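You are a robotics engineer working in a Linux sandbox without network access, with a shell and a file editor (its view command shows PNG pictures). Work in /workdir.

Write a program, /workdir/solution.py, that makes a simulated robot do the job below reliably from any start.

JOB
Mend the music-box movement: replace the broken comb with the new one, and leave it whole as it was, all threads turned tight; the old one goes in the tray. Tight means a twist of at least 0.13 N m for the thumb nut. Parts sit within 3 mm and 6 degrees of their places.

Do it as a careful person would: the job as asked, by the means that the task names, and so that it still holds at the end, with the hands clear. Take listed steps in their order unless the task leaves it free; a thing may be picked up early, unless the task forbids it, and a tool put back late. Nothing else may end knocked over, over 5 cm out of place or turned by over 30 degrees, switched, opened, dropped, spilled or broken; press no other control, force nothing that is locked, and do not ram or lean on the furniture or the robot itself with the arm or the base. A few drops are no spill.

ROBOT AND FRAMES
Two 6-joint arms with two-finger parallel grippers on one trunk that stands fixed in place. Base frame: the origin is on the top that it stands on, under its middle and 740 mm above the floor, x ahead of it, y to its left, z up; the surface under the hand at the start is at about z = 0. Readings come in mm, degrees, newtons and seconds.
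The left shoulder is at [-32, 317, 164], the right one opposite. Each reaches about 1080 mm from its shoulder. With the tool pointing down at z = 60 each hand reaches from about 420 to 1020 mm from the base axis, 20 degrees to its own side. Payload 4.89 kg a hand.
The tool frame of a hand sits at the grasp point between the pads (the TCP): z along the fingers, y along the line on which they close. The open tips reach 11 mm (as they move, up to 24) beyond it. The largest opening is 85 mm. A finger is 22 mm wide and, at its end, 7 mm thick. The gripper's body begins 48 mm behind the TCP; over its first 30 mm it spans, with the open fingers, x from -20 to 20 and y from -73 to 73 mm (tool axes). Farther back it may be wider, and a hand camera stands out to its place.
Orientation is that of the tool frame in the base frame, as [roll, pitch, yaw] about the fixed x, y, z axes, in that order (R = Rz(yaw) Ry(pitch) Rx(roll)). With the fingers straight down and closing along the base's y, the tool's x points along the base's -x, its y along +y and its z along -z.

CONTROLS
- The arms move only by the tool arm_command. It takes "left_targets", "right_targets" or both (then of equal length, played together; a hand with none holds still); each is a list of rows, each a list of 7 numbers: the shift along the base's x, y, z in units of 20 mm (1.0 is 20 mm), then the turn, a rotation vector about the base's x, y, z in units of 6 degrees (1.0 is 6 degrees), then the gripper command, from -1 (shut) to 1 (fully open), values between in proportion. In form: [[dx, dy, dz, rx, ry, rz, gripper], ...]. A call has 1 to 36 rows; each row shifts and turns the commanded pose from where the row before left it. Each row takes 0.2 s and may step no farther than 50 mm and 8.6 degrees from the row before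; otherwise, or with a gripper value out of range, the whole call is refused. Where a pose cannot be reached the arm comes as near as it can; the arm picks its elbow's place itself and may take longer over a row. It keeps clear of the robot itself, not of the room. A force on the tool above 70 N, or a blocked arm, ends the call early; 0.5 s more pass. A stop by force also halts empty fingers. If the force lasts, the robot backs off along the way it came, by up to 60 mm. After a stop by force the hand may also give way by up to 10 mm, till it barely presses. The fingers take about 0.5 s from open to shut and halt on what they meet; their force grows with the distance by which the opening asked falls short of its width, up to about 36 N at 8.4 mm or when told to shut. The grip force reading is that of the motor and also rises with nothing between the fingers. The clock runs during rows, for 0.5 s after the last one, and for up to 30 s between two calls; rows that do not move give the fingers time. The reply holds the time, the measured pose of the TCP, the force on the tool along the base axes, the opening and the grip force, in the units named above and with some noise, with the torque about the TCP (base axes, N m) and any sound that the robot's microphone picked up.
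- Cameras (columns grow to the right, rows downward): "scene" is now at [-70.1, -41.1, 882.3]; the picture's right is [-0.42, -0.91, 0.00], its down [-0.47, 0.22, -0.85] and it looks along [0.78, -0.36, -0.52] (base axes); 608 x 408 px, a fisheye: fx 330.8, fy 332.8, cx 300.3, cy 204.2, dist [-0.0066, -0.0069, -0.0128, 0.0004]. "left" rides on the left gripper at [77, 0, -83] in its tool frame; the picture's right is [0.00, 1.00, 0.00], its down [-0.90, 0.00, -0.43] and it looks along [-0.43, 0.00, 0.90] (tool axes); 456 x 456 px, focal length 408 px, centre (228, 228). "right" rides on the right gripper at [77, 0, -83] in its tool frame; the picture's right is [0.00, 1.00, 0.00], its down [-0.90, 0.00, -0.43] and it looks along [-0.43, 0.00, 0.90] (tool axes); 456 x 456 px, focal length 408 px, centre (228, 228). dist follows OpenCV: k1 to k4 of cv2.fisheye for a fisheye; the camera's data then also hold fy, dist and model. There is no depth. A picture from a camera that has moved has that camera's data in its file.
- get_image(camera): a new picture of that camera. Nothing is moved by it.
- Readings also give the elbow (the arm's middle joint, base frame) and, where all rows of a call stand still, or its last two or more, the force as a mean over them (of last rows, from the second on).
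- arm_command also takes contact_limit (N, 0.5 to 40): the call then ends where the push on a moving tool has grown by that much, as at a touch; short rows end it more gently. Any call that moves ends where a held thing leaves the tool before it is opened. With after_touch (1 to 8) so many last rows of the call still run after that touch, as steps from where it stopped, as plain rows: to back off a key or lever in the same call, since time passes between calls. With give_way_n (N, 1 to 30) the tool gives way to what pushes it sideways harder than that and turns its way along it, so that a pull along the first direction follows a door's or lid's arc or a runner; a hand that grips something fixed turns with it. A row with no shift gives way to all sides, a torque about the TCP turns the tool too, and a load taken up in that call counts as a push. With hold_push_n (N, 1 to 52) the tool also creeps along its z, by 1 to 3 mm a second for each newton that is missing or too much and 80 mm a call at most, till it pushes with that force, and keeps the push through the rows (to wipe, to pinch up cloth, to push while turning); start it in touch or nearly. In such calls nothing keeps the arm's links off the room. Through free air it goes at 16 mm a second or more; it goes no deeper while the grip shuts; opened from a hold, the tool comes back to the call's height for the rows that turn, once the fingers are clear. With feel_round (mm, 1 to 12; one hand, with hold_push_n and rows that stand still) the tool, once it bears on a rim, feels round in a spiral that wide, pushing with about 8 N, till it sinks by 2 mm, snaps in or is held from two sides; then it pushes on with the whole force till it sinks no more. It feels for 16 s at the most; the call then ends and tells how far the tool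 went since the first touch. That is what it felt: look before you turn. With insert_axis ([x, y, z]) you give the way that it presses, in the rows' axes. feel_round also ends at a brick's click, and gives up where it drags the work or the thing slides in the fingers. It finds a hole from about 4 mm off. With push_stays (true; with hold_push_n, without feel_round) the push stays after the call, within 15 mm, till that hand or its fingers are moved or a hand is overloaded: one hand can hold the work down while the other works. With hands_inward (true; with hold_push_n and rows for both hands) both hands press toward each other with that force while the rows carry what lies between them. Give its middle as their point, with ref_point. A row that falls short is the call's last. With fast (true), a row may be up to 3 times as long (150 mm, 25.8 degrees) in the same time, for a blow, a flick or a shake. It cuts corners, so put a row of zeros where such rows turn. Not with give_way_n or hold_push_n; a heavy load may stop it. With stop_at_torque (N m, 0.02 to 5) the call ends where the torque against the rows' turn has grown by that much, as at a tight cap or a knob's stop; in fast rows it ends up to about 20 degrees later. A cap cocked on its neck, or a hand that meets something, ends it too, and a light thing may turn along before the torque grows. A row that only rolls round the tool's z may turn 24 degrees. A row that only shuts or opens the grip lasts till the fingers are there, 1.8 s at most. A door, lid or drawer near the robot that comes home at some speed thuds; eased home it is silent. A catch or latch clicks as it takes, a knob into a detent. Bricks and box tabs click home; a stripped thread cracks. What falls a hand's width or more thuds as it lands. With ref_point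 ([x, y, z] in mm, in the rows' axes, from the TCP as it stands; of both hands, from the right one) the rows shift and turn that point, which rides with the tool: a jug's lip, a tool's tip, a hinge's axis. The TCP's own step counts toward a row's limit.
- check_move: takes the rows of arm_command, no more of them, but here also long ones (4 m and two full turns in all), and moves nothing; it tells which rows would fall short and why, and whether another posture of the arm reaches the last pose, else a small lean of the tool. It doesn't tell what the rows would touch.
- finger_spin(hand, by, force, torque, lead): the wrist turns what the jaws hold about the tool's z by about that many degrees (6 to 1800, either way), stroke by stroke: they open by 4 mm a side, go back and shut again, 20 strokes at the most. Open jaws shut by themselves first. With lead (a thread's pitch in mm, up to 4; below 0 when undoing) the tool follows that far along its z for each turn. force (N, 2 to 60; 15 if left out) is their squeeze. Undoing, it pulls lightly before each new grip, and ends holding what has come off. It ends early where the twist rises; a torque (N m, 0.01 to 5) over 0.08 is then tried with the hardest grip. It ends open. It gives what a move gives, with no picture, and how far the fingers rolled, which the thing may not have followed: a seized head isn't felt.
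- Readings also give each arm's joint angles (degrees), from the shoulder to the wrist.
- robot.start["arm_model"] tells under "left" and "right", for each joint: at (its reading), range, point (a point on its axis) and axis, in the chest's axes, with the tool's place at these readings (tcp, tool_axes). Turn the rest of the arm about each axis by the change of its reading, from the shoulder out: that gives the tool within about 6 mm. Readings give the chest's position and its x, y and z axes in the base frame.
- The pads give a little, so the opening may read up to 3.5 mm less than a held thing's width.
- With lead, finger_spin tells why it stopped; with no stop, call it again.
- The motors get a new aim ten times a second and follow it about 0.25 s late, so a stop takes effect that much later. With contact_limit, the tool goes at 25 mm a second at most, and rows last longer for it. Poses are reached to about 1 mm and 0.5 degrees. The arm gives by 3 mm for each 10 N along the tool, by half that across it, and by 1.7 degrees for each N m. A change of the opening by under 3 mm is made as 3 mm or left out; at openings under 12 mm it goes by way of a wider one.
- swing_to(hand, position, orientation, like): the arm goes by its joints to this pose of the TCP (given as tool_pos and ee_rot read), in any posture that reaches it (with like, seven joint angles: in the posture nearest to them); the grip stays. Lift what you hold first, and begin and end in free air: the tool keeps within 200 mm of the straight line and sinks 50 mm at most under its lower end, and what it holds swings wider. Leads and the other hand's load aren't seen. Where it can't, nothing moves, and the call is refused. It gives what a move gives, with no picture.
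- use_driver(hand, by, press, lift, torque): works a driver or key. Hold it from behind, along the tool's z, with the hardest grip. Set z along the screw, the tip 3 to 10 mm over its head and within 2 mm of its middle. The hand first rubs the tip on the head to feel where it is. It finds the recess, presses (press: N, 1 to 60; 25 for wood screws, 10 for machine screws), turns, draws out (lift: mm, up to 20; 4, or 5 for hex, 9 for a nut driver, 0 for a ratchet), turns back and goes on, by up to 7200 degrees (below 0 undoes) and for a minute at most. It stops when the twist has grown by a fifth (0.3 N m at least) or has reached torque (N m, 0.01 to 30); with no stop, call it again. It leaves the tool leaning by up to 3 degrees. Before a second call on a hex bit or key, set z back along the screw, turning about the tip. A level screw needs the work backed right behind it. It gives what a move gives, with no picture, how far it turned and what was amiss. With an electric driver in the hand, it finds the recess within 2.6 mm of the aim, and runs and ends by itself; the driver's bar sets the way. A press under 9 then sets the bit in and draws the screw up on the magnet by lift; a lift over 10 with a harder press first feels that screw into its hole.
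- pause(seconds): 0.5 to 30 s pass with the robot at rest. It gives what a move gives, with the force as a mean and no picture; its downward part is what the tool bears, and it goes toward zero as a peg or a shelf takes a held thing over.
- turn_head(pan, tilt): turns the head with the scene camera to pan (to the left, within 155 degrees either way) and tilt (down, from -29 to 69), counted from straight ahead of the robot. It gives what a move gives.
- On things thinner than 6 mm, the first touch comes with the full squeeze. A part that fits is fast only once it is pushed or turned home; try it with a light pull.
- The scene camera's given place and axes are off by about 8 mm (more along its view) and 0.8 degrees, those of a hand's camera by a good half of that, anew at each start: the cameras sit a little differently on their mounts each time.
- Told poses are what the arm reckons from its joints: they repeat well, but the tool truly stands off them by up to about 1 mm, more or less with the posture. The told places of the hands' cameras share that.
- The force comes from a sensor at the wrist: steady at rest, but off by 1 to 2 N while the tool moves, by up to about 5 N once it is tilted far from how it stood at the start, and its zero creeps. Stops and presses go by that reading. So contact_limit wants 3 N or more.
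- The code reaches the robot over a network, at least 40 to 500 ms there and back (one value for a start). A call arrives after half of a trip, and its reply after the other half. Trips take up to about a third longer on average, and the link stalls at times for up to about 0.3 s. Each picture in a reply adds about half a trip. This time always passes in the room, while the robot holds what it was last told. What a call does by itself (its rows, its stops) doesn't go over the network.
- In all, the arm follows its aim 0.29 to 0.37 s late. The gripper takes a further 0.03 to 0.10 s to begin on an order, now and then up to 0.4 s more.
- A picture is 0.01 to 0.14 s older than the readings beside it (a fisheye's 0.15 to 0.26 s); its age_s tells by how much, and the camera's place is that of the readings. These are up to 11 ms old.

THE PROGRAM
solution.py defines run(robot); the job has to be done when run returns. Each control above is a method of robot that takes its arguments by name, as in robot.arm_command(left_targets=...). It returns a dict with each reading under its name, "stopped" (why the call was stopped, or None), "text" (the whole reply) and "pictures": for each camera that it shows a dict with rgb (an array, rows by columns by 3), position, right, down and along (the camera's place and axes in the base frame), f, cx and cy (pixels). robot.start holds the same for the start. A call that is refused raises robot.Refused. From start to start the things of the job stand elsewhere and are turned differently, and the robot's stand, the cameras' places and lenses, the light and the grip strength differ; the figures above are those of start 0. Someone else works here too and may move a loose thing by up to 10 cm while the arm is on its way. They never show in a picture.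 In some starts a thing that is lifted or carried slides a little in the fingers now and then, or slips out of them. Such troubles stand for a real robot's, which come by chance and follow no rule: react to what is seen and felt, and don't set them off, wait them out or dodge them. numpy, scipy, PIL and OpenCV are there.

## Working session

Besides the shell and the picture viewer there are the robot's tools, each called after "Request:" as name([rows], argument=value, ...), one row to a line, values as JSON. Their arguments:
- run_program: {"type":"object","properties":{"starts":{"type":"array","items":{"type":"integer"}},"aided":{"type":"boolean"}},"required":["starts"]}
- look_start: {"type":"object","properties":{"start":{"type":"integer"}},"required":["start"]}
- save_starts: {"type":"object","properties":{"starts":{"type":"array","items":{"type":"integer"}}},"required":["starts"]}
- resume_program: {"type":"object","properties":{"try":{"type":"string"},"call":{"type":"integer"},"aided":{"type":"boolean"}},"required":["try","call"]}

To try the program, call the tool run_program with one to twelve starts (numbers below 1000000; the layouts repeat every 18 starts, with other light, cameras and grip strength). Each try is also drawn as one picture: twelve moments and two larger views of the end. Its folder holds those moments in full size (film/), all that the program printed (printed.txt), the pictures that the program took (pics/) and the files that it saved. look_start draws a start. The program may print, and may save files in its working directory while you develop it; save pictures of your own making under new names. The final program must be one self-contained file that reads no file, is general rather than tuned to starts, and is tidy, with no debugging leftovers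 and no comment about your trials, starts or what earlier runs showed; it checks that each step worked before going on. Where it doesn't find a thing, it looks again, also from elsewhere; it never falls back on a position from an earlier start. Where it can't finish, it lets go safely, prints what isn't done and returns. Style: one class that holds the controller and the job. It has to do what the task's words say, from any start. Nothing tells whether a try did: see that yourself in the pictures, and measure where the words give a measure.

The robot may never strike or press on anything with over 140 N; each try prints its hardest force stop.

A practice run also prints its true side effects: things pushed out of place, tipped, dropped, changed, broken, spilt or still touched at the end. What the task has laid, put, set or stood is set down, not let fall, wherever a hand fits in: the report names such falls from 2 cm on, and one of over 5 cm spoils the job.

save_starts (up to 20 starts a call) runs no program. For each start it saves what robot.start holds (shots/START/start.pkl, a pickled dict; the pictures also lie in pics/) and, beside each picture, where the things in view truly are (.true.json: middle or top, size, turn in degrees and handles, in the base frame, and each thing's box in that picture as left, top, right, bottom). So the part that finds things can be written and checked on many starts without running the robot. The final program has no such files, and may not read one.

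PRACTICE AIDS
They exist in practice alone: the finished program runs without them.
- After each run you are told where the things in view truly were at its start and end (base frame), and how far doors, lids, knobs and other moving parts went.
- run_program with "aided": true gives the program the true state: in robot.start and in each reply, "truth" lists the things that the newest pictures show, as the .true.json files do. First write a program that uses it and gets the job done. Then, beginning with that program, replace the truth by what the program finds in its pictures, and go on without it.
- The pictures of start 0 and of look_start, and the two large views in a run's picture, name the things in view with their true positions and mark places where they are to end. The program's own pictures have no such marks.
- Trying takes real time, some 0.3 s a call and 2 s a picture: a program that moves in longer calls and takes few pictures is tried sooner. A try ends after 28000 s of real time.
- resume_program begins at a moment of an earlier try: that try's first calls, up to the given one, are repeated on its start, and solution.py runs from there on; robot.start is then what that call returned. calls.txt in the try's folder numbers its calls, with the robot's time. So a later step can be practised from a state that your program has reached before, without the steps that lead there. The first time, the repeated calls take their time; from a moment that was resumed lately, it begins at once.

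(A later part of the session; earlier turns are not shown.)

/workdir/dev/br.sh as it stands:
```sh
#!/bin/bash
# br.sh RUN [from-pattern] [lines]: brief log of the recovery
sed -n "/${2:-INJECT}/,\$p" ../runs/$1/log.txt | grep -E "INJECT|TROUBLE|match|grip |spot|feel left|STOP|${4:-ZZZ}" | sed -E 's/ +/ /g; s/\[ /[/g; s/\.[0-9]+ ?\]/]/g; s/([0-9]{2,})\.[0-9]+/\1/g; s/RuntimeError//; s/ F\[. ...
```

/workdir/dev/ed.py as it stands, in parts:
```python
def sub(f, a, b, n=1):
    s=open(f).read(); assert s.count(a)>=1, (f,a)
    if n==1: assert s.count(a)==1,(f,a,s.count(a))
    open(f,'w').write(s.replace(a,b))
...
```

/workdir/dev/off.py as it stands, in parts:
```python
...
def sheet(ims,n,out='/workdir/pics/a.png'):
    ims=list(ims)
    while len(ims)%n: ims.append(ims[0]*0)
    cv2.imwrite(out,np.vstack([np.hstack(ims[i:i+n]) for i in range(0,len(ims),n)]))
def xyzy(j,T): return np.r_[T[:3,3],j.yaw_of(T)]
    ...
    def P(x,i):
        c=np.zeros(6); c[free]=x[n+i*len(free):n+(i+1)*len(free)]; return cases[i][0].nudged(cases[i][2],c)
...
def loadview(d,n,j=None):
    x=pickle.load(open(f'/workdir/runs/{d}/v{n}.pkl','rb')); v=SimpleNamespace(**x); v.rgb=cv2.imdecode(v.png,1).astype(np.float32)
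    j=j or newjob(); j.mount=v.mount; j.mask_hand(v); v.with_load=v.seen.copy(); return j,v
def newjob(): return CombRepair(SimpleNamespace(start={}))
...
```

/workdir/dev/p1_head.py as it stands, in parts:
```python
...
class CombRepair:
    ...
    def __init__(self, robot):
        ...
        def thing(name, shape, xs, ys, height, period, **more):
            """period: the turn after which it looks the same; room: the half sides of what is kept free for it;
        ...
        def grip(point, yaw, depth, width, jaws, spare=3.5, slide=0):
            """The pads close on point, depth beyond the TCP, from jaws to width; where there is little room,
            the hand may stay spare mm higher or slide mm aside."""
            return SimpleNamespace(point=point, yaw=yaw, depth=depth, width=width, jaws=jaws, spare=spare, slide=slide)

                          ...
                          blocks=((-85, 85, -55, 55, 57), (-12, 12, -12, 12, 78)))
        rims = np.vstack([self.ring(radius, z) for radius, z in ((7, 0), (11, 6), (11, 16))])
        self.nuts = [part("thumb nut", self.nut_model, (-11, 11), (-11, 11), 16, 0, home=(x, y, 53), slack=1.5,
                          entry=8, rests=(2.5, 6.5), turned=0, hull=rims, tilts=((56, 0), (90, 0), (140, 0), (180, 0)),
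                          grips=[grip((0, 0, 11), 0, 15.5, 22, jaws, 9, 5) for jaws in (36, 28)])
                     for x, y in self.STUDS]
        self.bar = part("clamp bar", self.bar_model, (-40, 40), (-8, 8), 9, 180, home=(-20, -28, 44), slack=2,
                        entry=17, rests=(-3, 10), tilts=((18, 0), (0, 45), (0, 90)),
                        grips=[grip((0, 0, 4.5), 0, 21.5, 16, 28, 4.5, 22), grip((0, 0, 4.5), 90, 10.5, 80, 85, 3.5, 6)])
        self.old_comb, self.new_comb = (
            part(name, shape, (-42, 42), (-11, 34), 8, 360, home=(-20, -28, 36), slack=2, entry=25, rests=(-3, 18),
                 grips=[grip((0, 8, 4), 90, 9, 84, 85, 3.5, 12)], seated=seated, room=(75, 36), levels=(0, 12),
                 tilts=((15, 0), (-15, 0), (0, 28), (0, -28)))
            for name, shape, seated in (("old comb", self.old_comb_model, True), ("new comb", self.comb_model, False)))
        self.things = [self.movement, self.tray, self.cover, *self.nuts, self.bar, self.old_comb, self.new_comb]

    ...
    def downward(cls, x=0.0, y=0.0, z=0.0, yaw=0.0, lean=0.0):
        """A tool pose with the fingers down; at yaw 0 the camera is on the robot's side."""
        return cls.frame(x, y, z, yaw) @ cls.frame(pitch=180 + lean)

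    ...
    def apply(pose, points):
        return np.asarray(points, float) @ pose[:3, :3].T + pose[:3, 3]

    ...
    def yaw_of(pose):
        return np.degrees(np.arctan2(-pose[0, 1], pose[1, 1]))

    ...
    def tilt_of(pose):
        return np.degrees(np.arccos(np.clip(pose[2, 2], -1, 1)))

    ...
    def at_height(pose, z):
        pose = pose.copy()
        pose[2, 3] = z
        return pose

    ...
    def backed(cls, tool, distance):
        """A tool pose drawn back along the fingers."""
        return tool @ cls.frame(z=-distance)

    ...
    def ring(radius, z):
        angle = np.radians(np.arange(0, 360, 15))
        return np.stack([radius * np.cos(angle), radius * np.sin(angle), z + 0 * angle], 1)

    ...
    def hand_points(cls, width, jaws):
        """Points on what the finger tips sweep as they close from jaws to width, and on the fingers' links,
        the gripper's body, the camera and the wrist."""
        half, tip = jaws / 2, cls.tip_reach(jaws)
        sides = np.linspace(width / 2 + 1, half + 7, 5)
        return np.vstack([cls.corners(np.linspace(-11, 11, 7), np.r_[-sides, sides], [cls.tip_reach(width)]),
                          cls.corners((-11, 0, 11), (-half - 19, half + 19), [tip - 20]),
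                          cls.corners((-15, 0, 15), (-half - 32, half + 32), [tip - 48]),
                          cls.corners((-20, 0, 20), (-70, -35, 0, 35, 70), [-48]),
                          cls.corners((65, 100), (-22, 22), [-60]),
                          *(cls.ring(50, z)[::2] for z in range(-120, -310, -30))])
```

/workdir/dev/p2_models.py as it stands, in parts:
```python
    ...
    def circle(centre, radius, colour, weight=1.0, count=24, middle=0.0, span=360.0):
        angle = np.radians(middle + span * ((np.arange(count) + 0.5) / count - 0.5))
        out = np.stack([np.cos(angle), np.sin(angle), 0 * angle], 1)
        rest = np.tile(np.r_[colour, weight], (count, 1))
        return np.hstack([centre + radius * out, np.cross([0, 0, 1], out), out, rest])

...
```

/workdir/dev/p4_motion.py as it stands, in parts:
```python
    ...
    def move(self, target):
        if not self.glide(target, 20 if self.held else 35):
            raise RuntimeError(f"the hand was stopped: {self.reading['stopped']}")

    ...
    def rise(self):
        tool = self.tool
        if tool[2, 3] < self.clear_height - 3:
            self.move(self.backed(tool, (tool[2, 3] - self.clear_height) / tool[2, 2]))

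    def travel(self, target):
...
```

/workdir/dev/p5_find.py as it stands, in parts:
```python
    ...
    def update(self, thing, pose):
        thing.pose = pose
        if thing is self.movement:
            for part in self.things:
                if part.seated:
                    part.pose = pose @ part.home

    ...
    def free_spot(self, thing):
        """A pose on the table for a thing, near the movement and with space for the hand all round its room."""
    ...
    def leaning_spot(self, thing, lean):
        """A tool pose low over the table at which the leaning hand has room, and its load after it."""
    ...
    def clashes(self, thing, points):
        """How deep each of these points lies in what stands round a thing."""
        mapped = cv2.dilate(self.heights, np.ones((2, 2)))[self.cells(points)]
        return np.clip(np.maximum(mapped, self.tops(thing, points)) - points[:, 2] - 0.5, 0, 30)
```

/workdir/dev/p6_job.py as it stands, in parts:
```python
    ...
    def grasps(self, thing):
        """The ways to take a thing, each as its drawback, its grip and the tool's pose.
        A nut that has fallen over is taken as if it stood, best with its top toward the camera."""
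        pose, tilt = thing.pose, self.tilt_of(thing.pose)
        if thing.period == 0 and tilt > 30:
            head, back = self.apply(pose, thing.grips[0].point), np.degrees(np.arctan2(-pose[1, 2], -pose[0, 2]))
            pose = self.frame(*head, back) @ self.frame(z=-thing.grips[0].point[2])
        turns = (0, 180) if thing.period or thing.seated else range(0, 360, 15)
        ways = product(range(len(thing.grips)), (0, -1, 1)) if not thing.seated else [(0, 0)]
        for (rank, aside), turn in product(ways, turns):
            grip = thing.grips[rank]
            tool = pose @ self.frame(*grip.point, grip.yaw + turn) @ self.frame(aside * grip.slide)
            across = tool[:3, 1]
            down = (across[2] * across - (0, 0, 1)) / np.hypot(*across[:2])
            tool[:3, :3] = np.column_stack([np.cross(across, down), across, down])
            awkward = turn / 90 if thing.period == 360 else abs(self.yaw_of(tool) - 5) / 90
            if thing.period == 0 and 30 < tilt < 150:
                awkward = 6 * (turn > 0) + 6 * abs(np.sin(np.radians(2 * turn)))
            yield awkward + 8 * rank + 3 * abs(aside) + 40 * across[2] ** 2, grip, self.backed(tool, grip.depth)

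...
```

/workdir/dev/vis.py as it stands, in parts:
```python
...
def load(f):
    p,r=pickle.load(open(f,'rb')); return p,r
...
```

View /workdir/runs/019_start33/film/06_568s.png

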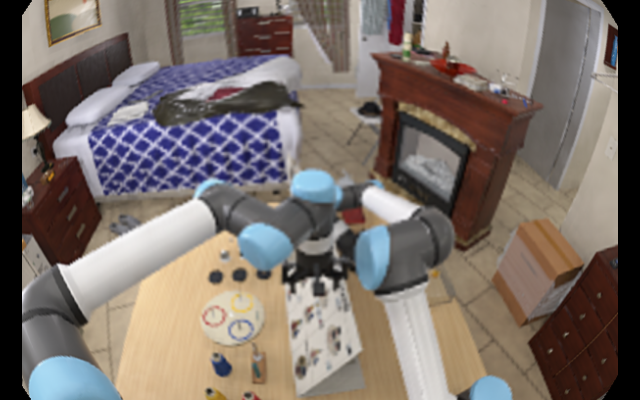

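```bash
cd /workdir/dev && cat off.py && python3 - <<'E'
from off import *
for run,vs in (('019_start33',(1,2,3,38,39,40)),('019_start36',(1,2,3))):
    seen={}
    for n in range(1,60):
        x=pickle.load(open(f'../runs/{run}/v{n}.pkl','rb'))
        for t in x['truth'] or []:
            seen.setdefault(t['name'],[]).append((n,t))
    for k,v in seen.items():
        n,t=v[0]; print(run,k,n,{a:b for a,b in t.items() if a not in('name','box','boxes')}, '->', v[-1][0], v[-1][1]['centre'])
E
```

```text
import sys,pickle,glob,time; sys.path.insert(0,'/workdir/dev')
src=''.join(open(f).read() for f in sorted(glob.glob('/workdir/dev/p[0-9]_*.py')))
exec(src)
np.set_printoptions(suppress=True,linewidth=200,precision=2)
def blankjob():
    j=CombRepair.__new__(CombRepair)
    a=np.radians(25.5); M=np.eye(4); M[:3,:3]=np.array([[0,1,0],[-np.cos(a),0,-np.sin(a)],[-np.sin(a),0,np.cos(a)]]).T; M[:3,3]=77,0,-83
    j.nominal_mount=j.mount=M; return j
def oldview(j,f):
    p,r=pickle.load(open(f,'rb')); tool=np.eye(4)
    tool[:3,:3]=Rotation.from_matrix(np.array([p[k] for k in ("right","down","along")]).T).as_matrix()@j.nominal_mount[:3,:3].T
    tool[:3,3]=r['right_tool_pos'] if 'right_tool_pos' in r else p['position']-tool[:3,:3]@[77,0,-83]-[1.81,-.59,-.14]
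    v=SimpleNamespace(rgb=p['rgb'].astype(np.float32),f=p['f'],tool=tool,centre=np.array([227.5,227.5]),opening=r.get('right_opening',85.1),truth=r.get('truth'))
    j.mask_hand(v); return v
def overlay(j,v,items,sc=2):
    im=cv2.resize(v.rgb[:,:,::-1].astype(np.uint8),None,fx=sc,fy=sc,interpolation=cv2.INTER_CUBIC)
    for c in cv2.findContours(cv2.resize(v.seen,None,fx=sc,fy=sc),cv2.RETR_LIST,cv2.CHAIN_APPROX_SIMPLE)[0]: cv2.polylines(im,[c],True,(255,120,0))
    for shape,pose in items:
        m=shape(j.eye_in(v,pose)); px=j.project(v,j.apply(pose,m[:,:3])); pl,n,ok,seen=j.edges(v,m,pose,2)
        ok=ok&(np.linalg.norm(pl-px,axis=1)<1.3)
        for (a,b),k,s in zip(px,ok,seen):
            if s: cv2.circle(im,(int(((a+.5)*sc-.5)*16),int(((b+.5)*sc-.5)*16)),12,(0,255,0) if k else (0,0,255),-1,cv2.LINE_AA,4)
    return im
def sheet(ims,n,out='/workdir/pics/a.png'):
    ims=list(ims)
    while len(ims)%n: ims.append(ims[0]*0)
    cv2.imwrite(out,np.vstack([np.hstack(ims[i:i+n]) for i in range(0,len(ims),n)]))
def xyzy(j,T): return np.r_[T[:3,3],j.yaw_of(T)]
def parfit(cases,make,p0,reaches=(6,4,2,2),free=None,prior=20):
    """cases: (job,view,pose); make(job,p)->shape; free: list of pose dofs fitted per case"""
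    p=np.array(p0,float); free=list(free or []); n=len(p); x=np.r_[p,np.zeros(len(free)*len(cases))]
    def P(x,i):
        c=np.zeros(6); c[free]=x[n+i*len(free):n+(i+1)*len(free)]; return cases[i][0].nudged(cases[i][2],c)
    def M(x,i):
        j,v,T=cases[i]; return make(j,x[:n])(j.eye_in(v,T))
    for r in reaches:
        E=[j.edges(v,M(x,i),P(x,i),r) for i,(j,v,T) in enumerate(cases)]
        def res(x):
            return np.concatenate([(((j.project(v,j.apply(P(x,i),M(x,i)[:,:3]))-E[i][0])*E[i][1]).sum(1))[E[i][2]] for i,(j,v,T) in enumerate(cases)]+[(x[:n]-p)/prior,x[n:]/prior])
        x=least_squares(res,x,loss='cauchy',f_scale=.5).x
    r=res(x); print('params',x[:n],'inliers',(abs(r)<1).mean().round(2),'found',sum(e[2].sum() for e in E),'/',sum(e[3].sum() for e in E),'med',np.median(abs(r)).round(2))
    return x[:n],[P(x,i) for i in range(len(cases))]
def fixedseg(j,a,b,out,col,n,w=1):
    a,b=np.array(a,float),np.array(b,float); return j.segment(a,b,out,col,w,step=np.linalg.norm(b-a)/(n-1.5))
def rect(j,hx,hy,z,col,inset=8,n=30,eye=None,foot=0):
    o=[]
    for s in(-1,1):
        l=foot if eye is not None and s*eye[0]>70 else z
        o.append(fixedseg(j,(s*hx,-hy+inset,l),(s*hx,hy-inset,l),(s,0,0),col,n))
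        l=foot if eye is not None and s*eye[1]>50 else z
        o.append(fixedseg(j,(-hx+inset,s*hy,l),(hx-inset,s*hy,l),(0,s,0),col,n))
    return np.vstack(o)
def loadview(d,n,j=None):
    x=pickle.load(open(f'/workdir/runs/{d}/v{n}.pkl','rb')); v=SimpleNamespace(**x); v.rgb=cv2.imdecode(v.png,1).astype(np.float32)
    j=j or newjob(); j.mount=v.mount; j.mask_hand(v); v.with_load=v.seen.copy(); return j,v
def newjob(): return CombRepair(SimpleNamespace(start={}))
def fitsheet(d,ns,cols=3,sc=1.4,crop=None):
    fits,_=pickle.load(open(f'/workdir/runs/{d}/fits.pkl','rb')); ims=[]
    for n in ns:
        j,v=loadview(d,n); F=[f for f in fits if f[0]==n]
        if F: j.mount=F[-1][4]; v.seen=np.max([np.unpackbits(f[3]).reshape(456,456) for f in F],0)
        im=overlay(j,v,[((lambda e,m=f[1]:m),f[2]) for f in F],sc)
        if crop: im=im[int(crop[1]*sc):int(crop[3]*sc),int(crop[0]*sc):int(crop[2]*sc)].copy()
        cv2.putText(im,f'{d} v{n}',(5,15),0,.5,(255,255,255)); ims.append(im)
    return ims
def refit(d,n,name,spread=None,k=0,size=330,half=None):
    import re
    fits,_=pickle.load(open(f'/workdir/runs/{d}/fits.pkl','rb')); names=re.findall(r'fit v(\d+) (\w+) ->',open(f'/workdir/runs/{d}/log.txt').read())
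    F=[F for (m,nm),F in zip(names,fits) if int(m)==n and nm==name][k]
    j,v=loadview(d,n); j.mount=F[4]; v.seen=np.unpackbits(F[3]).reshape(456,456)
    j.bar.seated=j.old_comb.seated=j.new_comb.seated=bool(30<F[2][2,3]<50)
    shape=j.plate_model if name in('shape','movement_model') else getattr(j,name)
    p,q=j.fit([v],shape,F[2],spread or (5,5,0,0,0,5*(name!='nut_model')))
    return crop(j,v,shape,p,f'{d[4:]} v{n} q{q:.2f}',size)
def crop(j,v,shape,p,label,size=330):
    px=np.clip(j.project(v,j.apply(p,shape(j.eye_in(v,p))[:,:3])),0,455); c=(px.min(0)+px.max(0))/2; h=(px.max(0)-px.min(0)).max()/2+10
    sc=size/2/h; im=overlay(j,v,[(shape,p)],sc); im=cv2.getRectSubPix(im,(size,size),tuple(float(x) for x in (c+.5)*sc))
    cv2.putText(im,label,(3,14),0,.45,(255,255,255)); return im
def allfits(runs,name,cond=lambda j,v,T:True):
    import re; out=[]
    for d in runs:
        fits,_=pickle.load(open(f'/workdir/runs/{d}/fits.pkl','rb')); names=re.findall(r'fit v(\d+) (\w+) ->',open(f'/workdir/runs/{d}/log.txt').read())
        for (n,nm),F in zip(names,fits):
            if nm!=name or int(n)<7: continue
            j,v=loadview(d,int(n)); j.mount=F[4]; v.seen=np.unpackbits(F[3]).reshape(456,456); v.label=f'{d[4:]} v{n}'
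            if cond(j,v,F[2]): out.append((j,v,F[2]))
    return out
B12=[f'012_start{s}' for s in (0,1,2,3,4,5,6,7,8,9,10)]
def near_truth(name,dy=0,tol=4):
    def c(j,v,T):
        p=j.apply(T,[0,dy,0]); return any(t['name']==name and np.hypot(*(p[:2]-t['centre'][:2]))<tol and abs(t['foot_top_z'][0]-p[2])<4.5 and t['tilt']<5 for t in v.truth)
    return c

def logged(d,n,name,k=0):
    fits,_=pickle.load(open(f'/workdir/runs/{d}/fits.pkl','rb')); F=[F for F in fits if F[0]==n and F[5]==name][k]
    j,v=loadview(d,n); j.mount=F[4]; v.seen=np.unpackbits(F[3]).reshape(456,456); setstate(j,v.state); return j,v,F[2]
def setstate(j,st):
    for t,x in zip(j.things,st['things']): vars(t).update(x)
    j.table_levels=list(st['table_levels']); j.held=j.things[st['held'][0]] if st['held'] else None
def truth(v,*names): return [(t['name'],t['centre'],t['yaw'],t['tilt']) for t in v.truth if any(n in t['name'] for n in names)]
def scenes(b):
    out=[]
    for f in sorted(glob.glob(f'/workdir/runs/{b}_start*/scenes.pkl')):
        for k,s in enumerate(pickle.load(open(f,'rb'))): out.append(SimpleNamespace(d=f.split('/')[-2],k=k,**s))
    return out
def scene_job(s,ns):
    j=newjob(); V=[loadview(s.d,n,j)[1] for n in ns]; setstate(j,V[0].state)
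    f=sorted(glob.glob(f'/workdir/runs/{s.d}/state*_*.pkl'))[-1]; j.heights=cv2.imdecode(pickle.load(open(f,'rb'))['heights'],0).astype(np.float32)
    return j,V,j.things[s.thing]
019_start33 music box movement 1 {'centre': [734.0, -381.0, 31.0], 'size': [200.0, 140.0, 62.0], 'yaw': -41.0, 'tilt': 0, 'foot_top_z': [0.0, 62.0]} -> 59 [733.0, -381.0, 31.0]
019_start33 new comb 1 {'centre': [514.0, -352.0, 16.0], 'size': [84.0, 45.0, 8.0], 'yaw': -2.0, 'tilt': 0, 'foot_top_z': [12.0, 20.0]} -> 59 [515.0, -353.0, 16.0]
019_start33 clamp bar 1 {'centre': [701.0, -389.0, 48.0], 'size': [80.0, 16.0, 9.0], 'yaw': -41.0, 'tilt': 0, 'foot_top_z': [44.0, 53.0]} -> 58 [700.0, -389.0, 48.0]
019_start33 dust cover 1 {'centre': [734.0, -381.0, 61.0], 'size': [169.0, 109.0, 78.0], 'yaw': -41.0, 'tilt': 0, 'foot_top_z': [22.0, 100.0]} -> 59 [557.0, -484.0, 39.0]
019_start33 broken comb 1 {'centre': [708.0, -381.0, 40.0], 'size': [84.0, 45.0, 8.0], 'yaw': -41.0, 'tilt': 0, 'foot_top_z': [36.0, 44.0]} -> 59 [708.0, -381.0, 40.0]Traceback (most recent call last):
  File "<stdin>", line 9, in <module>
KeyError: 'centre'
```

```bash
cd /workdir/dev && ./br.sh 019_start42 'INJECT.thumb' 44 ; cat t22.py; python3 t22.py 019_start42:25,26,27
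```

```text
INJECT thumb nut
TROUBLE ('the thumb nut slipped out of the fingers')
 grip thumb nut jaws 36 at [0. -0. 26] yaw 6 lean 0
 match [22, 23, 24] thumb nut at [717 -424 99] q 0.58 (8s) mid [769 -419 12] yaw 97 tilt 90 TRUE [([606, -387, 8], 0), ([769, -419, 11], 90)]
 match [25, 26, 27] thumb nut at [769 -419 12] q 0.58 (8s) mid [769 -419 12] yaw 95 tilt 90 TRUE [([606, -387, 8], 0), ([769, -419, 11], 90)]
 grip thumb nut jaws 36 at [-15 0. 11. ] yaw -85 lean 0
 #96 [769, -416, 45] [-179, -0.1, 95] STOP touch r6
 feel left 18
TROUBLE ('the fingers do not get round the thumb nut')
 grip thumb nut jaws 36 at [0. 0. 26] yaw 6 lean 0
 match [31, 32, 33] thumb nut at [769 -419 12] q 0.54 (8s) mid [769 -419 12] yaw 96 tilt 90 TRUE [([606, -387, 8], 0), ([769, -419, 11], 90)]
 grip thumb nut jaws 36 at [-15 0. 16. ] yaw -84 lean 0
 #112 [768, -410, 45] [179, -0.1, 95] STOP touch r6
 feel left 18
TROUBLE ('the fingers do not get round the thumb nut')
 grip thumb nut jaws 36 at [0. 0. 26] yaw 6 lean 0
 match [37, 38, 39] thumb nut at [769 -419 12] q 0.53 (8s) mid [769 -419 12] yaw 96 tilt 90 TRUE [([606, -387, 8], 0), ([769, -419, 11], 90)]
 grip thumb nut jaws 36 at [-15 0. 11. ] yaw -84 lean 0
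 #128 [768, -416, 46] [-179, -0.1, 95] STOP touch r6
 feel left 18
TROUBLE ('the fingers do not get round the thumb nut')
 grip thumb nut jaws 36 at [0. 0. 26] yaw 6 lean 0
 match [43, 44, 45] thumb nut at [769 -419 12] q 0.54 (8s) mid [769 -419 12] yaw 97 tilt 90 TRUE [([606, -387, 8], 0), ([769, -419, 11], 90)]
 grip thumb nut jaws 36 at [-15 0. 16. ] yaw -83 lean 0
 #144 [767, -411, 46] [179, 0.1, 97] STOP touch r5
 feel left 18
TROUBLE ('the fingers do not get round the thumb nut')
 grip thumb nut jaws 36 at [0. 0. 26] yaw 6 lean 0
 match [49, 50, 51] thumb nut at [769 -419 12] q 0.53 (8s) mid [769 -419 12] yaw 91 tilt 90 TRUE [([606, -387, 8], 0), ([769, -419, 11], 90)]
 grip thumb nut jaws 36 at [-15 -0. 11. ] yaw -89 lean 0
 #160 [769, -416, 46] [179, -0.2, 91] STOP touch r6
 feel left 18
TROUBLE ('the fingers do not get round the thumb nut')
 grip thumb nut jaws 36 at [-0. 0. 26] yaw 6 lean 0
 match [55, 56, 57] thumb nut at [769 -419 12] q 0.53 (8s) mid [769 -419 12] yaw 96 tilt 90 TRUE [([606, -387, 8], 0), ([769, -419, 11], 90)]
 grip thumb nut jaws 36 at [-15 -0. 6. ] yaw -84 lean 0
 #173 [769, -420, 79] [-179, -0.2, 95] STOP touch r11
TROUBLE ("something is in the hand's way")
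 grip thumb nut jaws 36 at [-15 -0. 16. ] yaw -84 lean 0
 #180 [768, -410, 46] [179, -0.1, 96] STOP touch r5
 feel left 18
TROUBLE ('the fingers do not get round the thumb nut')
 grip thumb nut jaws 36 at [0. 0. 26] yaw 6 lean 0
 match [62, 63, 64] thumb nut at [769 -419 12] q 0.53 (10s) mid [769 -419 12] yaw 95 tilt 90 TRUE [([606, -387, 8], 0), ([769, -419, 11], 90)]
from off import *
# match + choose_grip on saved views: RUN:v1,v2,...
def heights(d,call):
    fs=sorted(glob.glob(f'../runs/{d}/state*_*.pkl'),key=lambda f:int(f.split('_')[-1][:-4]))
    return cv2.imdecode(pickle.load(open([f for f in fs if int(f.split('_')[-1][:-4])<=call][-1],'rb'))['heights'],0).astype(np.float32)
ims=[]
for spec in sys.argv[1:]:
    d,ns=spec.split(':'); ns=[int(n) for n in ns.split(',')]
    j=newjob(); V=[loadview(d,n,j)[1] for n in ns]; st=V[0].state; setstate(j,st); j.heights=heights(d,st['call'])
    th=j.steps()[st['step']][2]; th.seated=False; nm={'old comb':'broken comb'}.get(th.name,th.name)
    known=[j.middle(t,t.pose) for t in j.things if t.name==th.name and t is not th]
    tr=[x for v in V[::-1] for x in v.truth if x['name']==nm and all(np.linalg.norm(k-x['centre'])>8 for k in known)][0]; T=np.array(tr['centre'],float)
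    t=time.process_time(); R=j.match(V,th,T+[8,-8,0]); dt=time.process_time()-t; th.pose=R[0][0]; c=j.middle(th,th.pose)
    bad=[q for p,q in R if np.linalg.norm(j.middle(th,p)-T)>12]
    print(spec,th.name,f'{dt:.0f}s q{R[0][1]:.2f} bad {max(bad,default=0):.2f}',c,f'yaw {j.yaw_of(th.pose):.0f} tilt {j.tilt_of(th.pose):.0f}','| truth',tr['centre'],tr['yaw'],tr['tilt'])
    log=[]; cl=j.clashes
    def clashes(a,b): r=cl(a,b); log.append(r.sum()); return r
    j.clashes=clashes
    tool=j.choose_grip(th); W=list(j.grasps(th)); k=[i for i,w in enumerate(W) if np.allclose(w[2],tool) and w[1] is th.grip][0]
    print('   grip jaws',th.grip.jaws,'at',th.grasp[:3,3],f'yaw {j.yaw_of(tool):.0f} lean {180-j.tilt_of(tool):.0f} drawback {W[k][0]:.1f} clash {log[k]:.1f} min clash {min(log):.1f}')
    v=V[-1]; sc=300/(3.2*max(25,th.room[0]*.8)*v.f/np.linalg.norm((v.tool@j.mount)[:3,3]-c)); im=overlay(j,v,[(th.shape,th.pose)],sc)
    for p in j.project(v,j.apply(tool,j.hand_points(th.grip.width,th.grip.jaws)[:70])): cv2.circle(im,tuple(int(x) for x in (p+.5)*sc),1,(255,0,255),-1)
    cpx=(j.project(v,c)+.5)*sc; im=cv2.getRectSubPix(im,(330,330),tuple(float(x) for x in cpx)); cv2.putText(im,spec,(3,14),0,.45,(255,255,255)); ims.append(im)
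if ims: sheet(ims,4)
019_start42:25,26,27 thumb nut 8s q0.58 bad 0.27 [ 769.18 -419.63   12.14] yaw 96 tilt 90 | truth [769.0, -419.0, 11.0] 6.0 90
   grip jaws 36 at [-15.5   0.   11. ] yaw -84 lean 0 drawback 0.0 clash 393.3 min clash 376.7
```

View /workdir/pics/a.png

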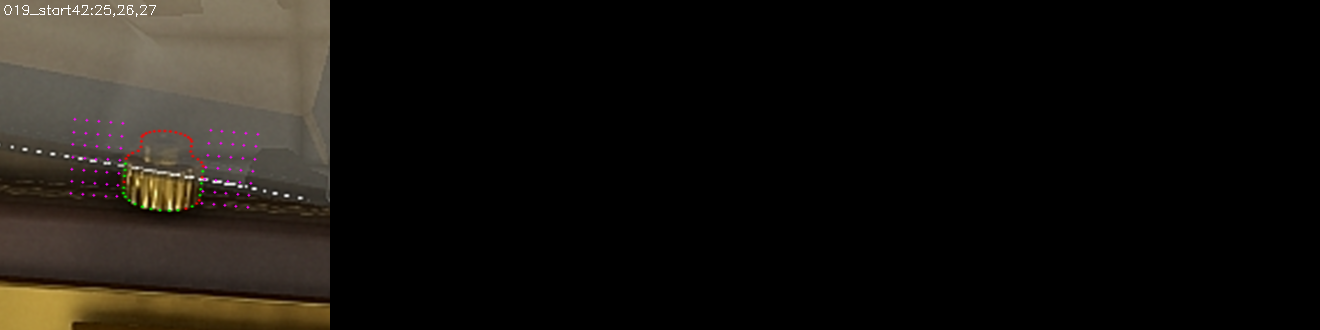

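```bash
cd /workdir/dev && python3 - <<'E'
from off import *
ims=[]
for n in (22,23,24):
    j,v=loadview('019_start42',n); ims.append(cv2.resize(v.rgb[:,:,::-1].astype(np.uint8),None,fx=1.2,fy=1.2))
sheet(ims,3,'/workdir/pics/b.png')
print([(t['name'],t.get('centre'),t.get('yaw')) for t in v.truth])
E
```

```text
[('music box movement', [758.0, -340.0, 31.0], 6.0), ('new comb', [489.0, -295.0, 16.0], -17.0), ('clamp bar', [741.0, -369.0, 49.0], 6.0), ('dust cover', [812.0, -488.0, 39.0], 0.0), ('thumb nut', [606.0, -387.0, 8.0], 0.0), ('thumb nut', [769.0, -419.0, 11.0], 6.0), ('broken comb', [740.0, -358.0, 40.0], 6.0), ('scrap', None, 0.0), ('thread stand leaflet', [430.0, -84.0, 133.0], 180.0), ('cone cup', [685.0, 99.0, 6.0], 180.0), ('cone holder', [794.0, 104.0, 20.0], 180.0), ('cone cup', [680.0, 187.0, 6.0], 180.0), ('music box leaflet', [873.0, -85.0, 133.0], -1.0), ('tray', [975.0, -275.0, 11.0], 0.0), ('thread stand base', [500.0, 200.0, 34.0], 180.0), ('cone holder', [782.0, 177.0, 20.0], 180.0)]
```

View /workdir/pics/b.png

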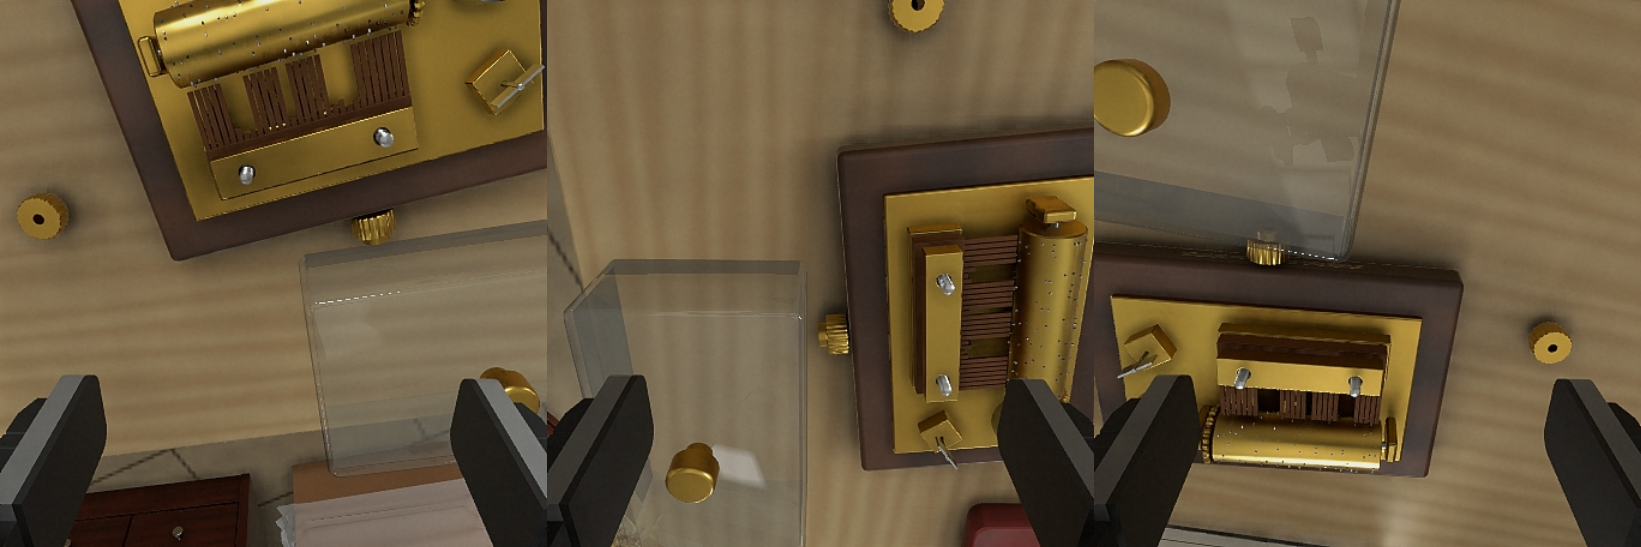

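```bash
cd /workdir/dev && sed -n '728,800p' ../runs/019_start33/log.txt | sed -E 's/ +/ /g; s/\[ /[/g; s/arm_co //; s/stopped in row ([0-9]+) \(right hand\): the force on the tool changed.*/touch r\1/' | grep -v '^ view' | cut -c1-200 | sed -n '10,70p'
```

```text
 #451 t1420.2 [450.4, -402.4, 164.4] [-179.5, -0.1, -80.0] F[0.1, -0.3, 0.2] T[0.05, 0.02, -0.01] o85.3 g0.0 
 match [130, 131, 132] thumb nut at [447.53 -384.47 98.37] q 0.98 (8s) mid [410.86 -386.17 7.67] yaw -10 tilt 0 TRUE [([411.0, -386.0, 8.0], 0)]
 #453 t1432.0 [450.7, -401.9, 164.0] [179.8, -0.3, 180.0] F[0.5, -0.4, 0.2] T[0.07, 0.09, -0.01] o85.3 g0.0 
 #454 t1435.5 [414.2, -368.5, 164.0] [179.9, 0.0, 79.8] F[0.4, -0.6, 0.4] T[0.12, 0.06, 0.0] o85.3 g0.0 
 #456 t1439.2 [393.4, -386.3, 164.1] [-179.9, 0.2, -179.9] F[0.6, 0.0, 0.3] T[0.04, 0.1, 0.0] o85.3 g0.0 
 #458 t1442.9 [414.4, -404.7, 164.1] [-179.8, 0.0, -80.1] F[0.1, 0.1, 0.2] T[-0.01, 0.03, 0.0] o85.3 g0.0 
 match [133, 134, 135] thumb nut at [410.86 -386.17 7.67] q 0.99 (8s) mid [410.64 -386.17 7.67] yaw -13 tilt 0 TRUE [([411.0, -386.0, 8.0], 0)]
 grip thumb nut jaws 36 at [0. 0. 26.5] yaw 2 lean 0
 #460 t1454.3 [410.9, -386.3, 118.8] [180.0, -0.2, -178.1] F[0.7, -0.8, 0.8] T[0.13, 0.09, 0.03] o35.9 g0.0 
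 fit v136 nut_model -> [410.5 -386.05 0.33 -13.11] q 0.98 moved [-0.16 0.09 0. -0. ]
 #462 t1458.2 [410.6, -386.4, 50.0] [180.0, -0.2, -178.1] F[0.4, -0.2, 1.3] T[0.05, 0.05, 0.01] o35.9 g0.0 {'contact_limit': 6} 
 fit v137 nut_model -> [410.49 -386.13 0.33 -13.11] q 0.95 moved [0.01 -0.08 0. 0. ]
 #464 t1459.7 [410.8, -386.3, 43.2] [180.0, 0.3, -178.1] F[0.1, -0.5, 0.8] T[0.08, 0.01, 0.0] o35.9 g0.0 {'contact_limit': 6} 
 #465 t1462.8 [410.7, -386.4, 26.4] [-180.0, -0.2, -178.1] F[0.7, -0.3, 0.7] T[0.06, 0.1, 0.0] o35.9 g0.1 {'contact_limit': 4} 
 feel left -0.43
 #466 t1464.3 [410.7, -386.4, 26.4] [-180.0, -0.2, -178.1] F[0.7, -0.5, 0.5] T[0.08, 0.1, 0.0] o21.3 g30.0 
 fit v138 nut_model -> [410.45 -386.39 0.33 -13.08] q 0.95 moved [0.02 -0.25 -0. 0. ]
 hold [0.16 0.03 26.07] was [0.11 0.28 26.07] turn [0. -0. -0.]
 #468 t1466.4 [410.6, -386.6, 38.5] [-180.0, -0.2, -178.1] F[0.5, -0.7, -0.1] T[0.13, 0.08, 0.0] o21.3 g29.7 
 #469 t1468.2 [411.2, -386.4, 118.2] [-180.0, -0.2, -178.1] F[0.2, -0.3, -0.6] T[0.06, 0.03, 0.0] o21.3 g29.7 
 #470 t1471.9 [678.3, -370.2, 117.8] [179.9, -0.3, -136.5] F[0.1, -0.5, 0.2] T[0.08, 0.04, 0.0] o21.3 g29.8 
 fit v139 movement_model -> [732.33 -381.15 0.33 -41.48] q 0.98 moved [-0.18 0.63 0. 0.03]
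 fit v139 plate_model -> [732.33 -381.15 0.33 -41.48] q 0.98 moved [-0. 0. 0. -0.]
 fit v139 shape -> [732.35 -381.18 0.33 -41.45] q 0.99 moved [0.03 -0.01 0. 0.03]
 #472 t1473.2 [679.2, -371.7, 113.6] [179.9, -0.3, -136.6] F[0.2, -0.4, 0.3] T[0.09, 0.05, 0.01] o21.3 g30.1 {'contact_limit': 6} 
 fit v140 nut_model -> [678.93 -371.87 87.53 28.46] q 0.95 moved [0. 0. 0. -0.]
 hold [0.16 0.03 26.07] was [0.16 0.03 26.07] turn [-0. -0. 0.]
 fit v140 movement_model -> [732.33 -381.3 0.33 -41.44] q 0.97 moved [0.07 -0.11 0. 0.01]
 fit v140 plate_model -> [732.33 -381.3 0.33 -41.44] q 0.97 moved [-0. 0. 0. 0.]
 fit v140 shape -> [732.34 -381.33 0.33 -41.45] q 0.99 moved [0.02 -0.01 0. -0.01]
 #474 t1475.3 [678.1, -370.8, 91.7] [-179.9, -0.1, -136.2] F[0.3, -0.6, 0.6] T[0.1, 0.05, 0.0] o21.3 g29.5 {'contact_limit': 6} 
 #475 t1476.8 [679.0, -371.0, 91.1] [-179.9, -0.1, -136.2] F[0.5, -0.3, -0.1] T[0.06, 0.07, 0.01] o21.3 g29.8 
 #476 t1478.6 [678.8, -371.4, 86.8] [-179.9, -0.1, -136.2] F[0.1, -1.2, 0.4] T[0.12, 0.09, 0.0] o21.3 g29.9 {'contact_limit': 4} STOP touch r6
 feel left 10.40
 #477 t1490.3 [670.0, -371.5, 83.2] [-179.9, 0.1, -137.1] F[-3.8, -3.1, 8.8] T[0.11, 0.08, -0.01] o21.3 g29.2 {'hold_push_n': 6, 'feel_round': 3} 
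 right joints allow a turn about the tool's z of: [220.0, -120.0] | the right tool went since the first touch: [-8.5, -0.2, -0.8]
 #478 t1491.6 [670.0, -371.5, 83.2] [-179.9, 0.0, -137.1] F[-1.9, -3.6, 0.7] T[0.06, -0.03, -0.02] o21.3 g29.6 {'contact_limit': 4} STOP touch r3
 feel left 6.80
 #479 t1493.9 [670.0, -371.5, 83.2] [-180.0, 0.0, -137.1] F[-1.9, -3.6, 2.9] T[0.09, 0.11, -0.03] o21.3 g29.9 {'hold_push_n': 4} 
 right joints allow a turn about the tool's z of: [220.0, -120.0]
 #480 finger t1557.7 [669.9, -371.1, 81.2] [179.5, 0.7, 22.7] F[0.3, -0.6, 0.7] T[0.11, 0.04, 0.0] o32.4 g0.1 {'force': 30, 'by': 1800, 'lead': 0.8, 'torque': 0.2} 
 fingers rolled: 1100.0 | strokes: 7
 #481 finger t1618.2 [670.0, -371.2, 77.9] [-179.5, 0.5, 22.8] F[0.3, -0.5, 0.6] T[0.09, 0.06, 0.0] o32.1 g0.0 {'force': 30, 'by': 1800, 'lead': 0.8, 'torque': 0.2} 
 fingers rolled: 900.0 | strokes: 6
 #482 finger t1642.8 [669.2, -371.1, 77.2] [-179.7, 0.0, 89.3] F[0.4, -0.9, 1.0] T[0.16, 0.05, 0.01] o32.4 g0.1 {'force': 30, 'by': 1800, 'lead': 0.8, 'torque': 0.2} STOP the twist at the wrist rose t
 fingers rolled: 128.0 | strokes: 3
 #483 t1644.2 [669.2, -371.1, 77.2] [-179.7, 0.0, 89.3] F[0.7, -0.8, 1.2] T[0.15, 0.11, 0.01] o36.5 g0.0 
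 #484 t1646.5 [669.0, -371.1, 102.5] [-179.7, 0.0, 89.3] F[0.6, -0.1, 0.1] T[0.03, 0.11, 0.0] o36.5 g0.1 
STEP 9 tightening a thumb nut call 484
 #485 t1647.6 [668.9, -371.2, 117.9] [-179.7, 0.0, 89.3] F[0.7, -0.4, 0.1] T[0.08, 0.13, -0.01] o36.5 g0.1 
 grip thumb nut jaws 36 at [0. 0. 26.5] yaw -0 lean 0
 #486 t1651.0 [828.8, -279.9, 118.0] [180.0, -0.1, 180.0] F[-0.1, -0.8, 1.1] T[0.13, 0.02, -0.01] o36.5 g0.0 
```

```bash
cd /workdir/dev && mkdir -p old4b && cp p?_*.py old4b/ && cat ed.py && python3 - <<'E'
from ed import *
sub('p1_head.py','''the hand may stay spare mm higher or slide mm aside."""''','''the hand may stay spare mm higher or go aside by slide mm, once or twice."""''')
sub('p1_head.py','grip((0, 0, 4.5), 0, 21.5, 16, 28, 4.5, 22), grip((0, 0, 4.5), 90, 10.5, 80, 85, 3.5, 6)','grip((0, 0, 4.5), 0, 21.5, 16, 28, 4.5, 13), grip((0, 0, 4.5), 90, 10.5, 80, 85, 3.5, 4)')
sub('p1_head.py','grip((0, 8, 4), 90, 9, 84, 85, 3.5, 12)','grip((0, 8, 4), 90, 9, 84, 85, 3.5, 7)')
sub('p1_head.py','*(cls.ring(50, z)[::2] for z in range(-120, -310, -30))])','*(cls.ring(53, z)[::2] for z in range(-80, -310, -32))])')
sub('p6_job.py','product(range(len(thing.grips)), (0, -1, 1))','product(range(len(thing.grips)), (0, -1, 1, -2, 2))')
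sub('p4_motion.py','''        tool = self.tool
        if tool[2, 3] < self.clear_height - 3:
            self.move(self.backed(tool, (tool[2, 3] - self.clear_height) / tool[2, 2]))
''','''        """Draws the hand back to the clear height; one that leans far goes straight up and rights itself there."""
        tool = self.tool
        if self.tilt_of(tool) < 135:
            self.move(self.at_height(tool, max(tool[2, 3], self.clear_height)))
            self.move(self.downward(*self.tool[:3, 3], self.yaw_of(tool)))
        elif tool[2, 3] < self.clear_height - 3:
            self.move(self.backed(tool, (tool[2, 3] - self.clear_height) / tool[2, 2]))
''')
E
cat > t33.py <<'E'
from off import *
# parking and leaning spots over the layouts
done={}
for d in sorted(glob.glob('../runs/01[5-9]_start*'))[::-1]:
    s=int(d.split('start')[1])%18; f=glob.glob(d+'/state1_*.pkl')
    if s not in done and f: done[s]=sorted(f,key=lambda f:int(f.split('_')[-1][:-4]))[0]
ims=[]
for s,f in sorted(done.items()):
    st=pickle.load(open(f,'rb')); j=newjob()
    for t,x in zip(j.things,st['things']): vars(t).update({k:v for k,v in x.items() if k in('pose','seated')})
    j.heights=cv2.imdecode(st['heights'],0).astype(np.float32); out=[]
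    def park(t): t.pose=j.free_spot(t); t.seated=False; out.append(xyzy(j,t.pose)[[0,1,3]].round().astype(int).tolist())
    park(j.cover); park(j.nuts[0]); park(j.nuts[1]); park(j.bar)
    def poly(pose,xs,ys): return j.apply(pose,[(xs[0],ys[0],0),(xs[1],ys[0],0),(xs[1],ys[1],0),(xs[0],ys[1],0)])
    a=np.vstack([np.linspace(p,q,50) for P in [poly(j.cover.pose,(-85,85),(-55,55))] for p,q in zip(P,np.roll(P,1,0))]); b=np.vstack([np.linspace(p,q,50) for P in [poly(j.movement.pose,(-100,100),(-70,70))] for p,q in zip(P,np.roll(P,1,0))])
    gap=np.linalg.norm(a[:,None]-b,axis=2).min()
    L=j.leaning_spot(j.nuts[1],64); H=j.apply(L,j.hand_points(22,36))
    print(s,out,f'gap {gap:.0f} lean',xyzy(j,L),f'clash {j.clashes(j.nuts[1],H).sum():.0f} ymax {H[:,1].max():.0f}')
    im=cv2.cvtColor(np.where(j.heights>0,np.clip(170-j.heights*.6,0,255),235).astype(np.uint8),cv2.COLOR_GRAY2BGR); im=cv2.resize(im,None,fx=1.6,fy=1.6)
    px=lambda P:((P[...,:2]-[260,-760])*.4).astype(np.int32)
    for t in j.things:
        if not t.seated: cv2.polylines(im,[px(poly(t.pose,(-t.room[0],t.room[0]),(-t.room[1],t.room[1])))],True,(255,0,0) if t in(j.movement,j.tray,j.new_comb) else (0,140,0))
    for p in px(H): cv2.circle(im,tuple(map(int,p)),0,(0,0,255))
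    im=im[::-1].copy(); cv2.putText(im,str(s),(3,14),0,.45,(0,255,255)); ims.append(im)
sheet(ims,6)
E
python3 t33.py
```

```text
def sub(f, a, b, n=1):
    s=open(f).read(); assert s.count(a)>=1, (f,a)
    if n==1: assert s.count(a)==1,(f,a,s.count(a))
    open(f,'w').write(s.replace(a,b))
def between(f,a,b,new):
    s=open(f).read(); i=s.index(a); k=s.index(b,i) if b else len(s); open(f,'w').write(s[:i]+new+s[k:])
0 [[464, -312, 0], [488, -524, 0], [756, -528, 0], [632, -284, 0]] gap 24 lean [ 420. -510.   20.   -0.] clash 2 ymax -440
1 [[812, -452, 0], [452, -320, 0], [492, -520, 0], [680, -300, -30]] gap 22 lean [ 450. -510.   20.   -0.] clash 2 ymax -440
2 [[680, -488, 0], [376, -356, 0], [608, -376, 0], [356, -292, 0]] gap 23 lean [ 630. -360.   20.   20.] clash 2 ymax -217
3 [[740, -484, 0], [600, -468, 0], [592, -284, 0], [572, -532, 0]] gap 24 lean [ 510. -480.   20.   40.] clash 2 ymax -262
4 [[472, -448, 0], [660, -504, 0], [736, -484, 0], [620, -240, 0]] gap 25 lean [ 540. -270.   20.   -0.] clash 4 ymax -200
5 [[620, -452, -30], [512, -344, 0], [760, -504, 0], [852, -452, 30]] gap 27 lean [ 450. -390.   20.   40.] clash 2 ymax -172
6 [[820, -488, 0], [680, -476, 0], [608, -376, 0], [588, -440, 0]] gap 20 lean [ 510. -390.   20.  -20.] clash 2 ymax -336
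7 [[604, -528, 0], [744, -516, 0], [816, -440, 0], [840, -504, 0]] gap 25 lean [ 420. -480.   20.   40.] clash 2 ymax -262
8 [[808, -452, 0], [568, -540, 0], [636, -544, 0], [608, -292, 0]] gap 24 lean [ 450. -510.   20.   -0.] clash 2 ymax -440
9 [[404, -580, 0], [504, -344, 0], [688, -368, 0], [776, -512, 60]] gap 33 lean [ 630. -330.   20.  -40.] clash 2 ymax -293
10 [[744, -492, 0], [620, -336, 0], [552, -328, 0], [856, -364, 90]] gap 32 lean [ 540. -330.   20.  -20.] clash 9 ymax -276
11 [[456, -328, 0], [564, -556, 0], [796, -532, 0], [680, -312, 0]] gap 25 lean [ 450. -540.   20.   -0.] clash 2 ymax -470
12 [[780, -448, 30], [632, -492, 0], [560, -472, 0], [548, -232, 0]] gap 27 lean [ 510. -480.   20.   20.] clash 3 ymax -337
13 [[468, -456, 0], [700, -508, 0], [768, -504, 0], [648, -256, 0]] gap 25 lean [ 420. -330.   20.   20.] clash 25 ymax -187
14 [[380, -388, -60], [680, -448, 0], [748, -456, 0], [584, -436, 0]] gap 173 lean [ 510. -390.   20.  -20.] clash 2 ymax -336
15 [[556, -484, 0], [608, -276, 0], [828, -280, 0], [772, -220, 0]] gap 27 lean [ 540. -270.   20.   -0.] clash 2 ymax -200
16 [[828, -448, 30], [528, -504, 0], [780, -292, 0], [552, -288, 30]] gap 27 lean [ 450. -480.   20.   -0.] clash 2 ymax -410
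17 [[808, -448, 30], [664, -492, 0], [596, -504, 0], [512, -444, 0]] gap 26 lean [ 510. -510.   20.   20.] clash 2 ymax -367
```

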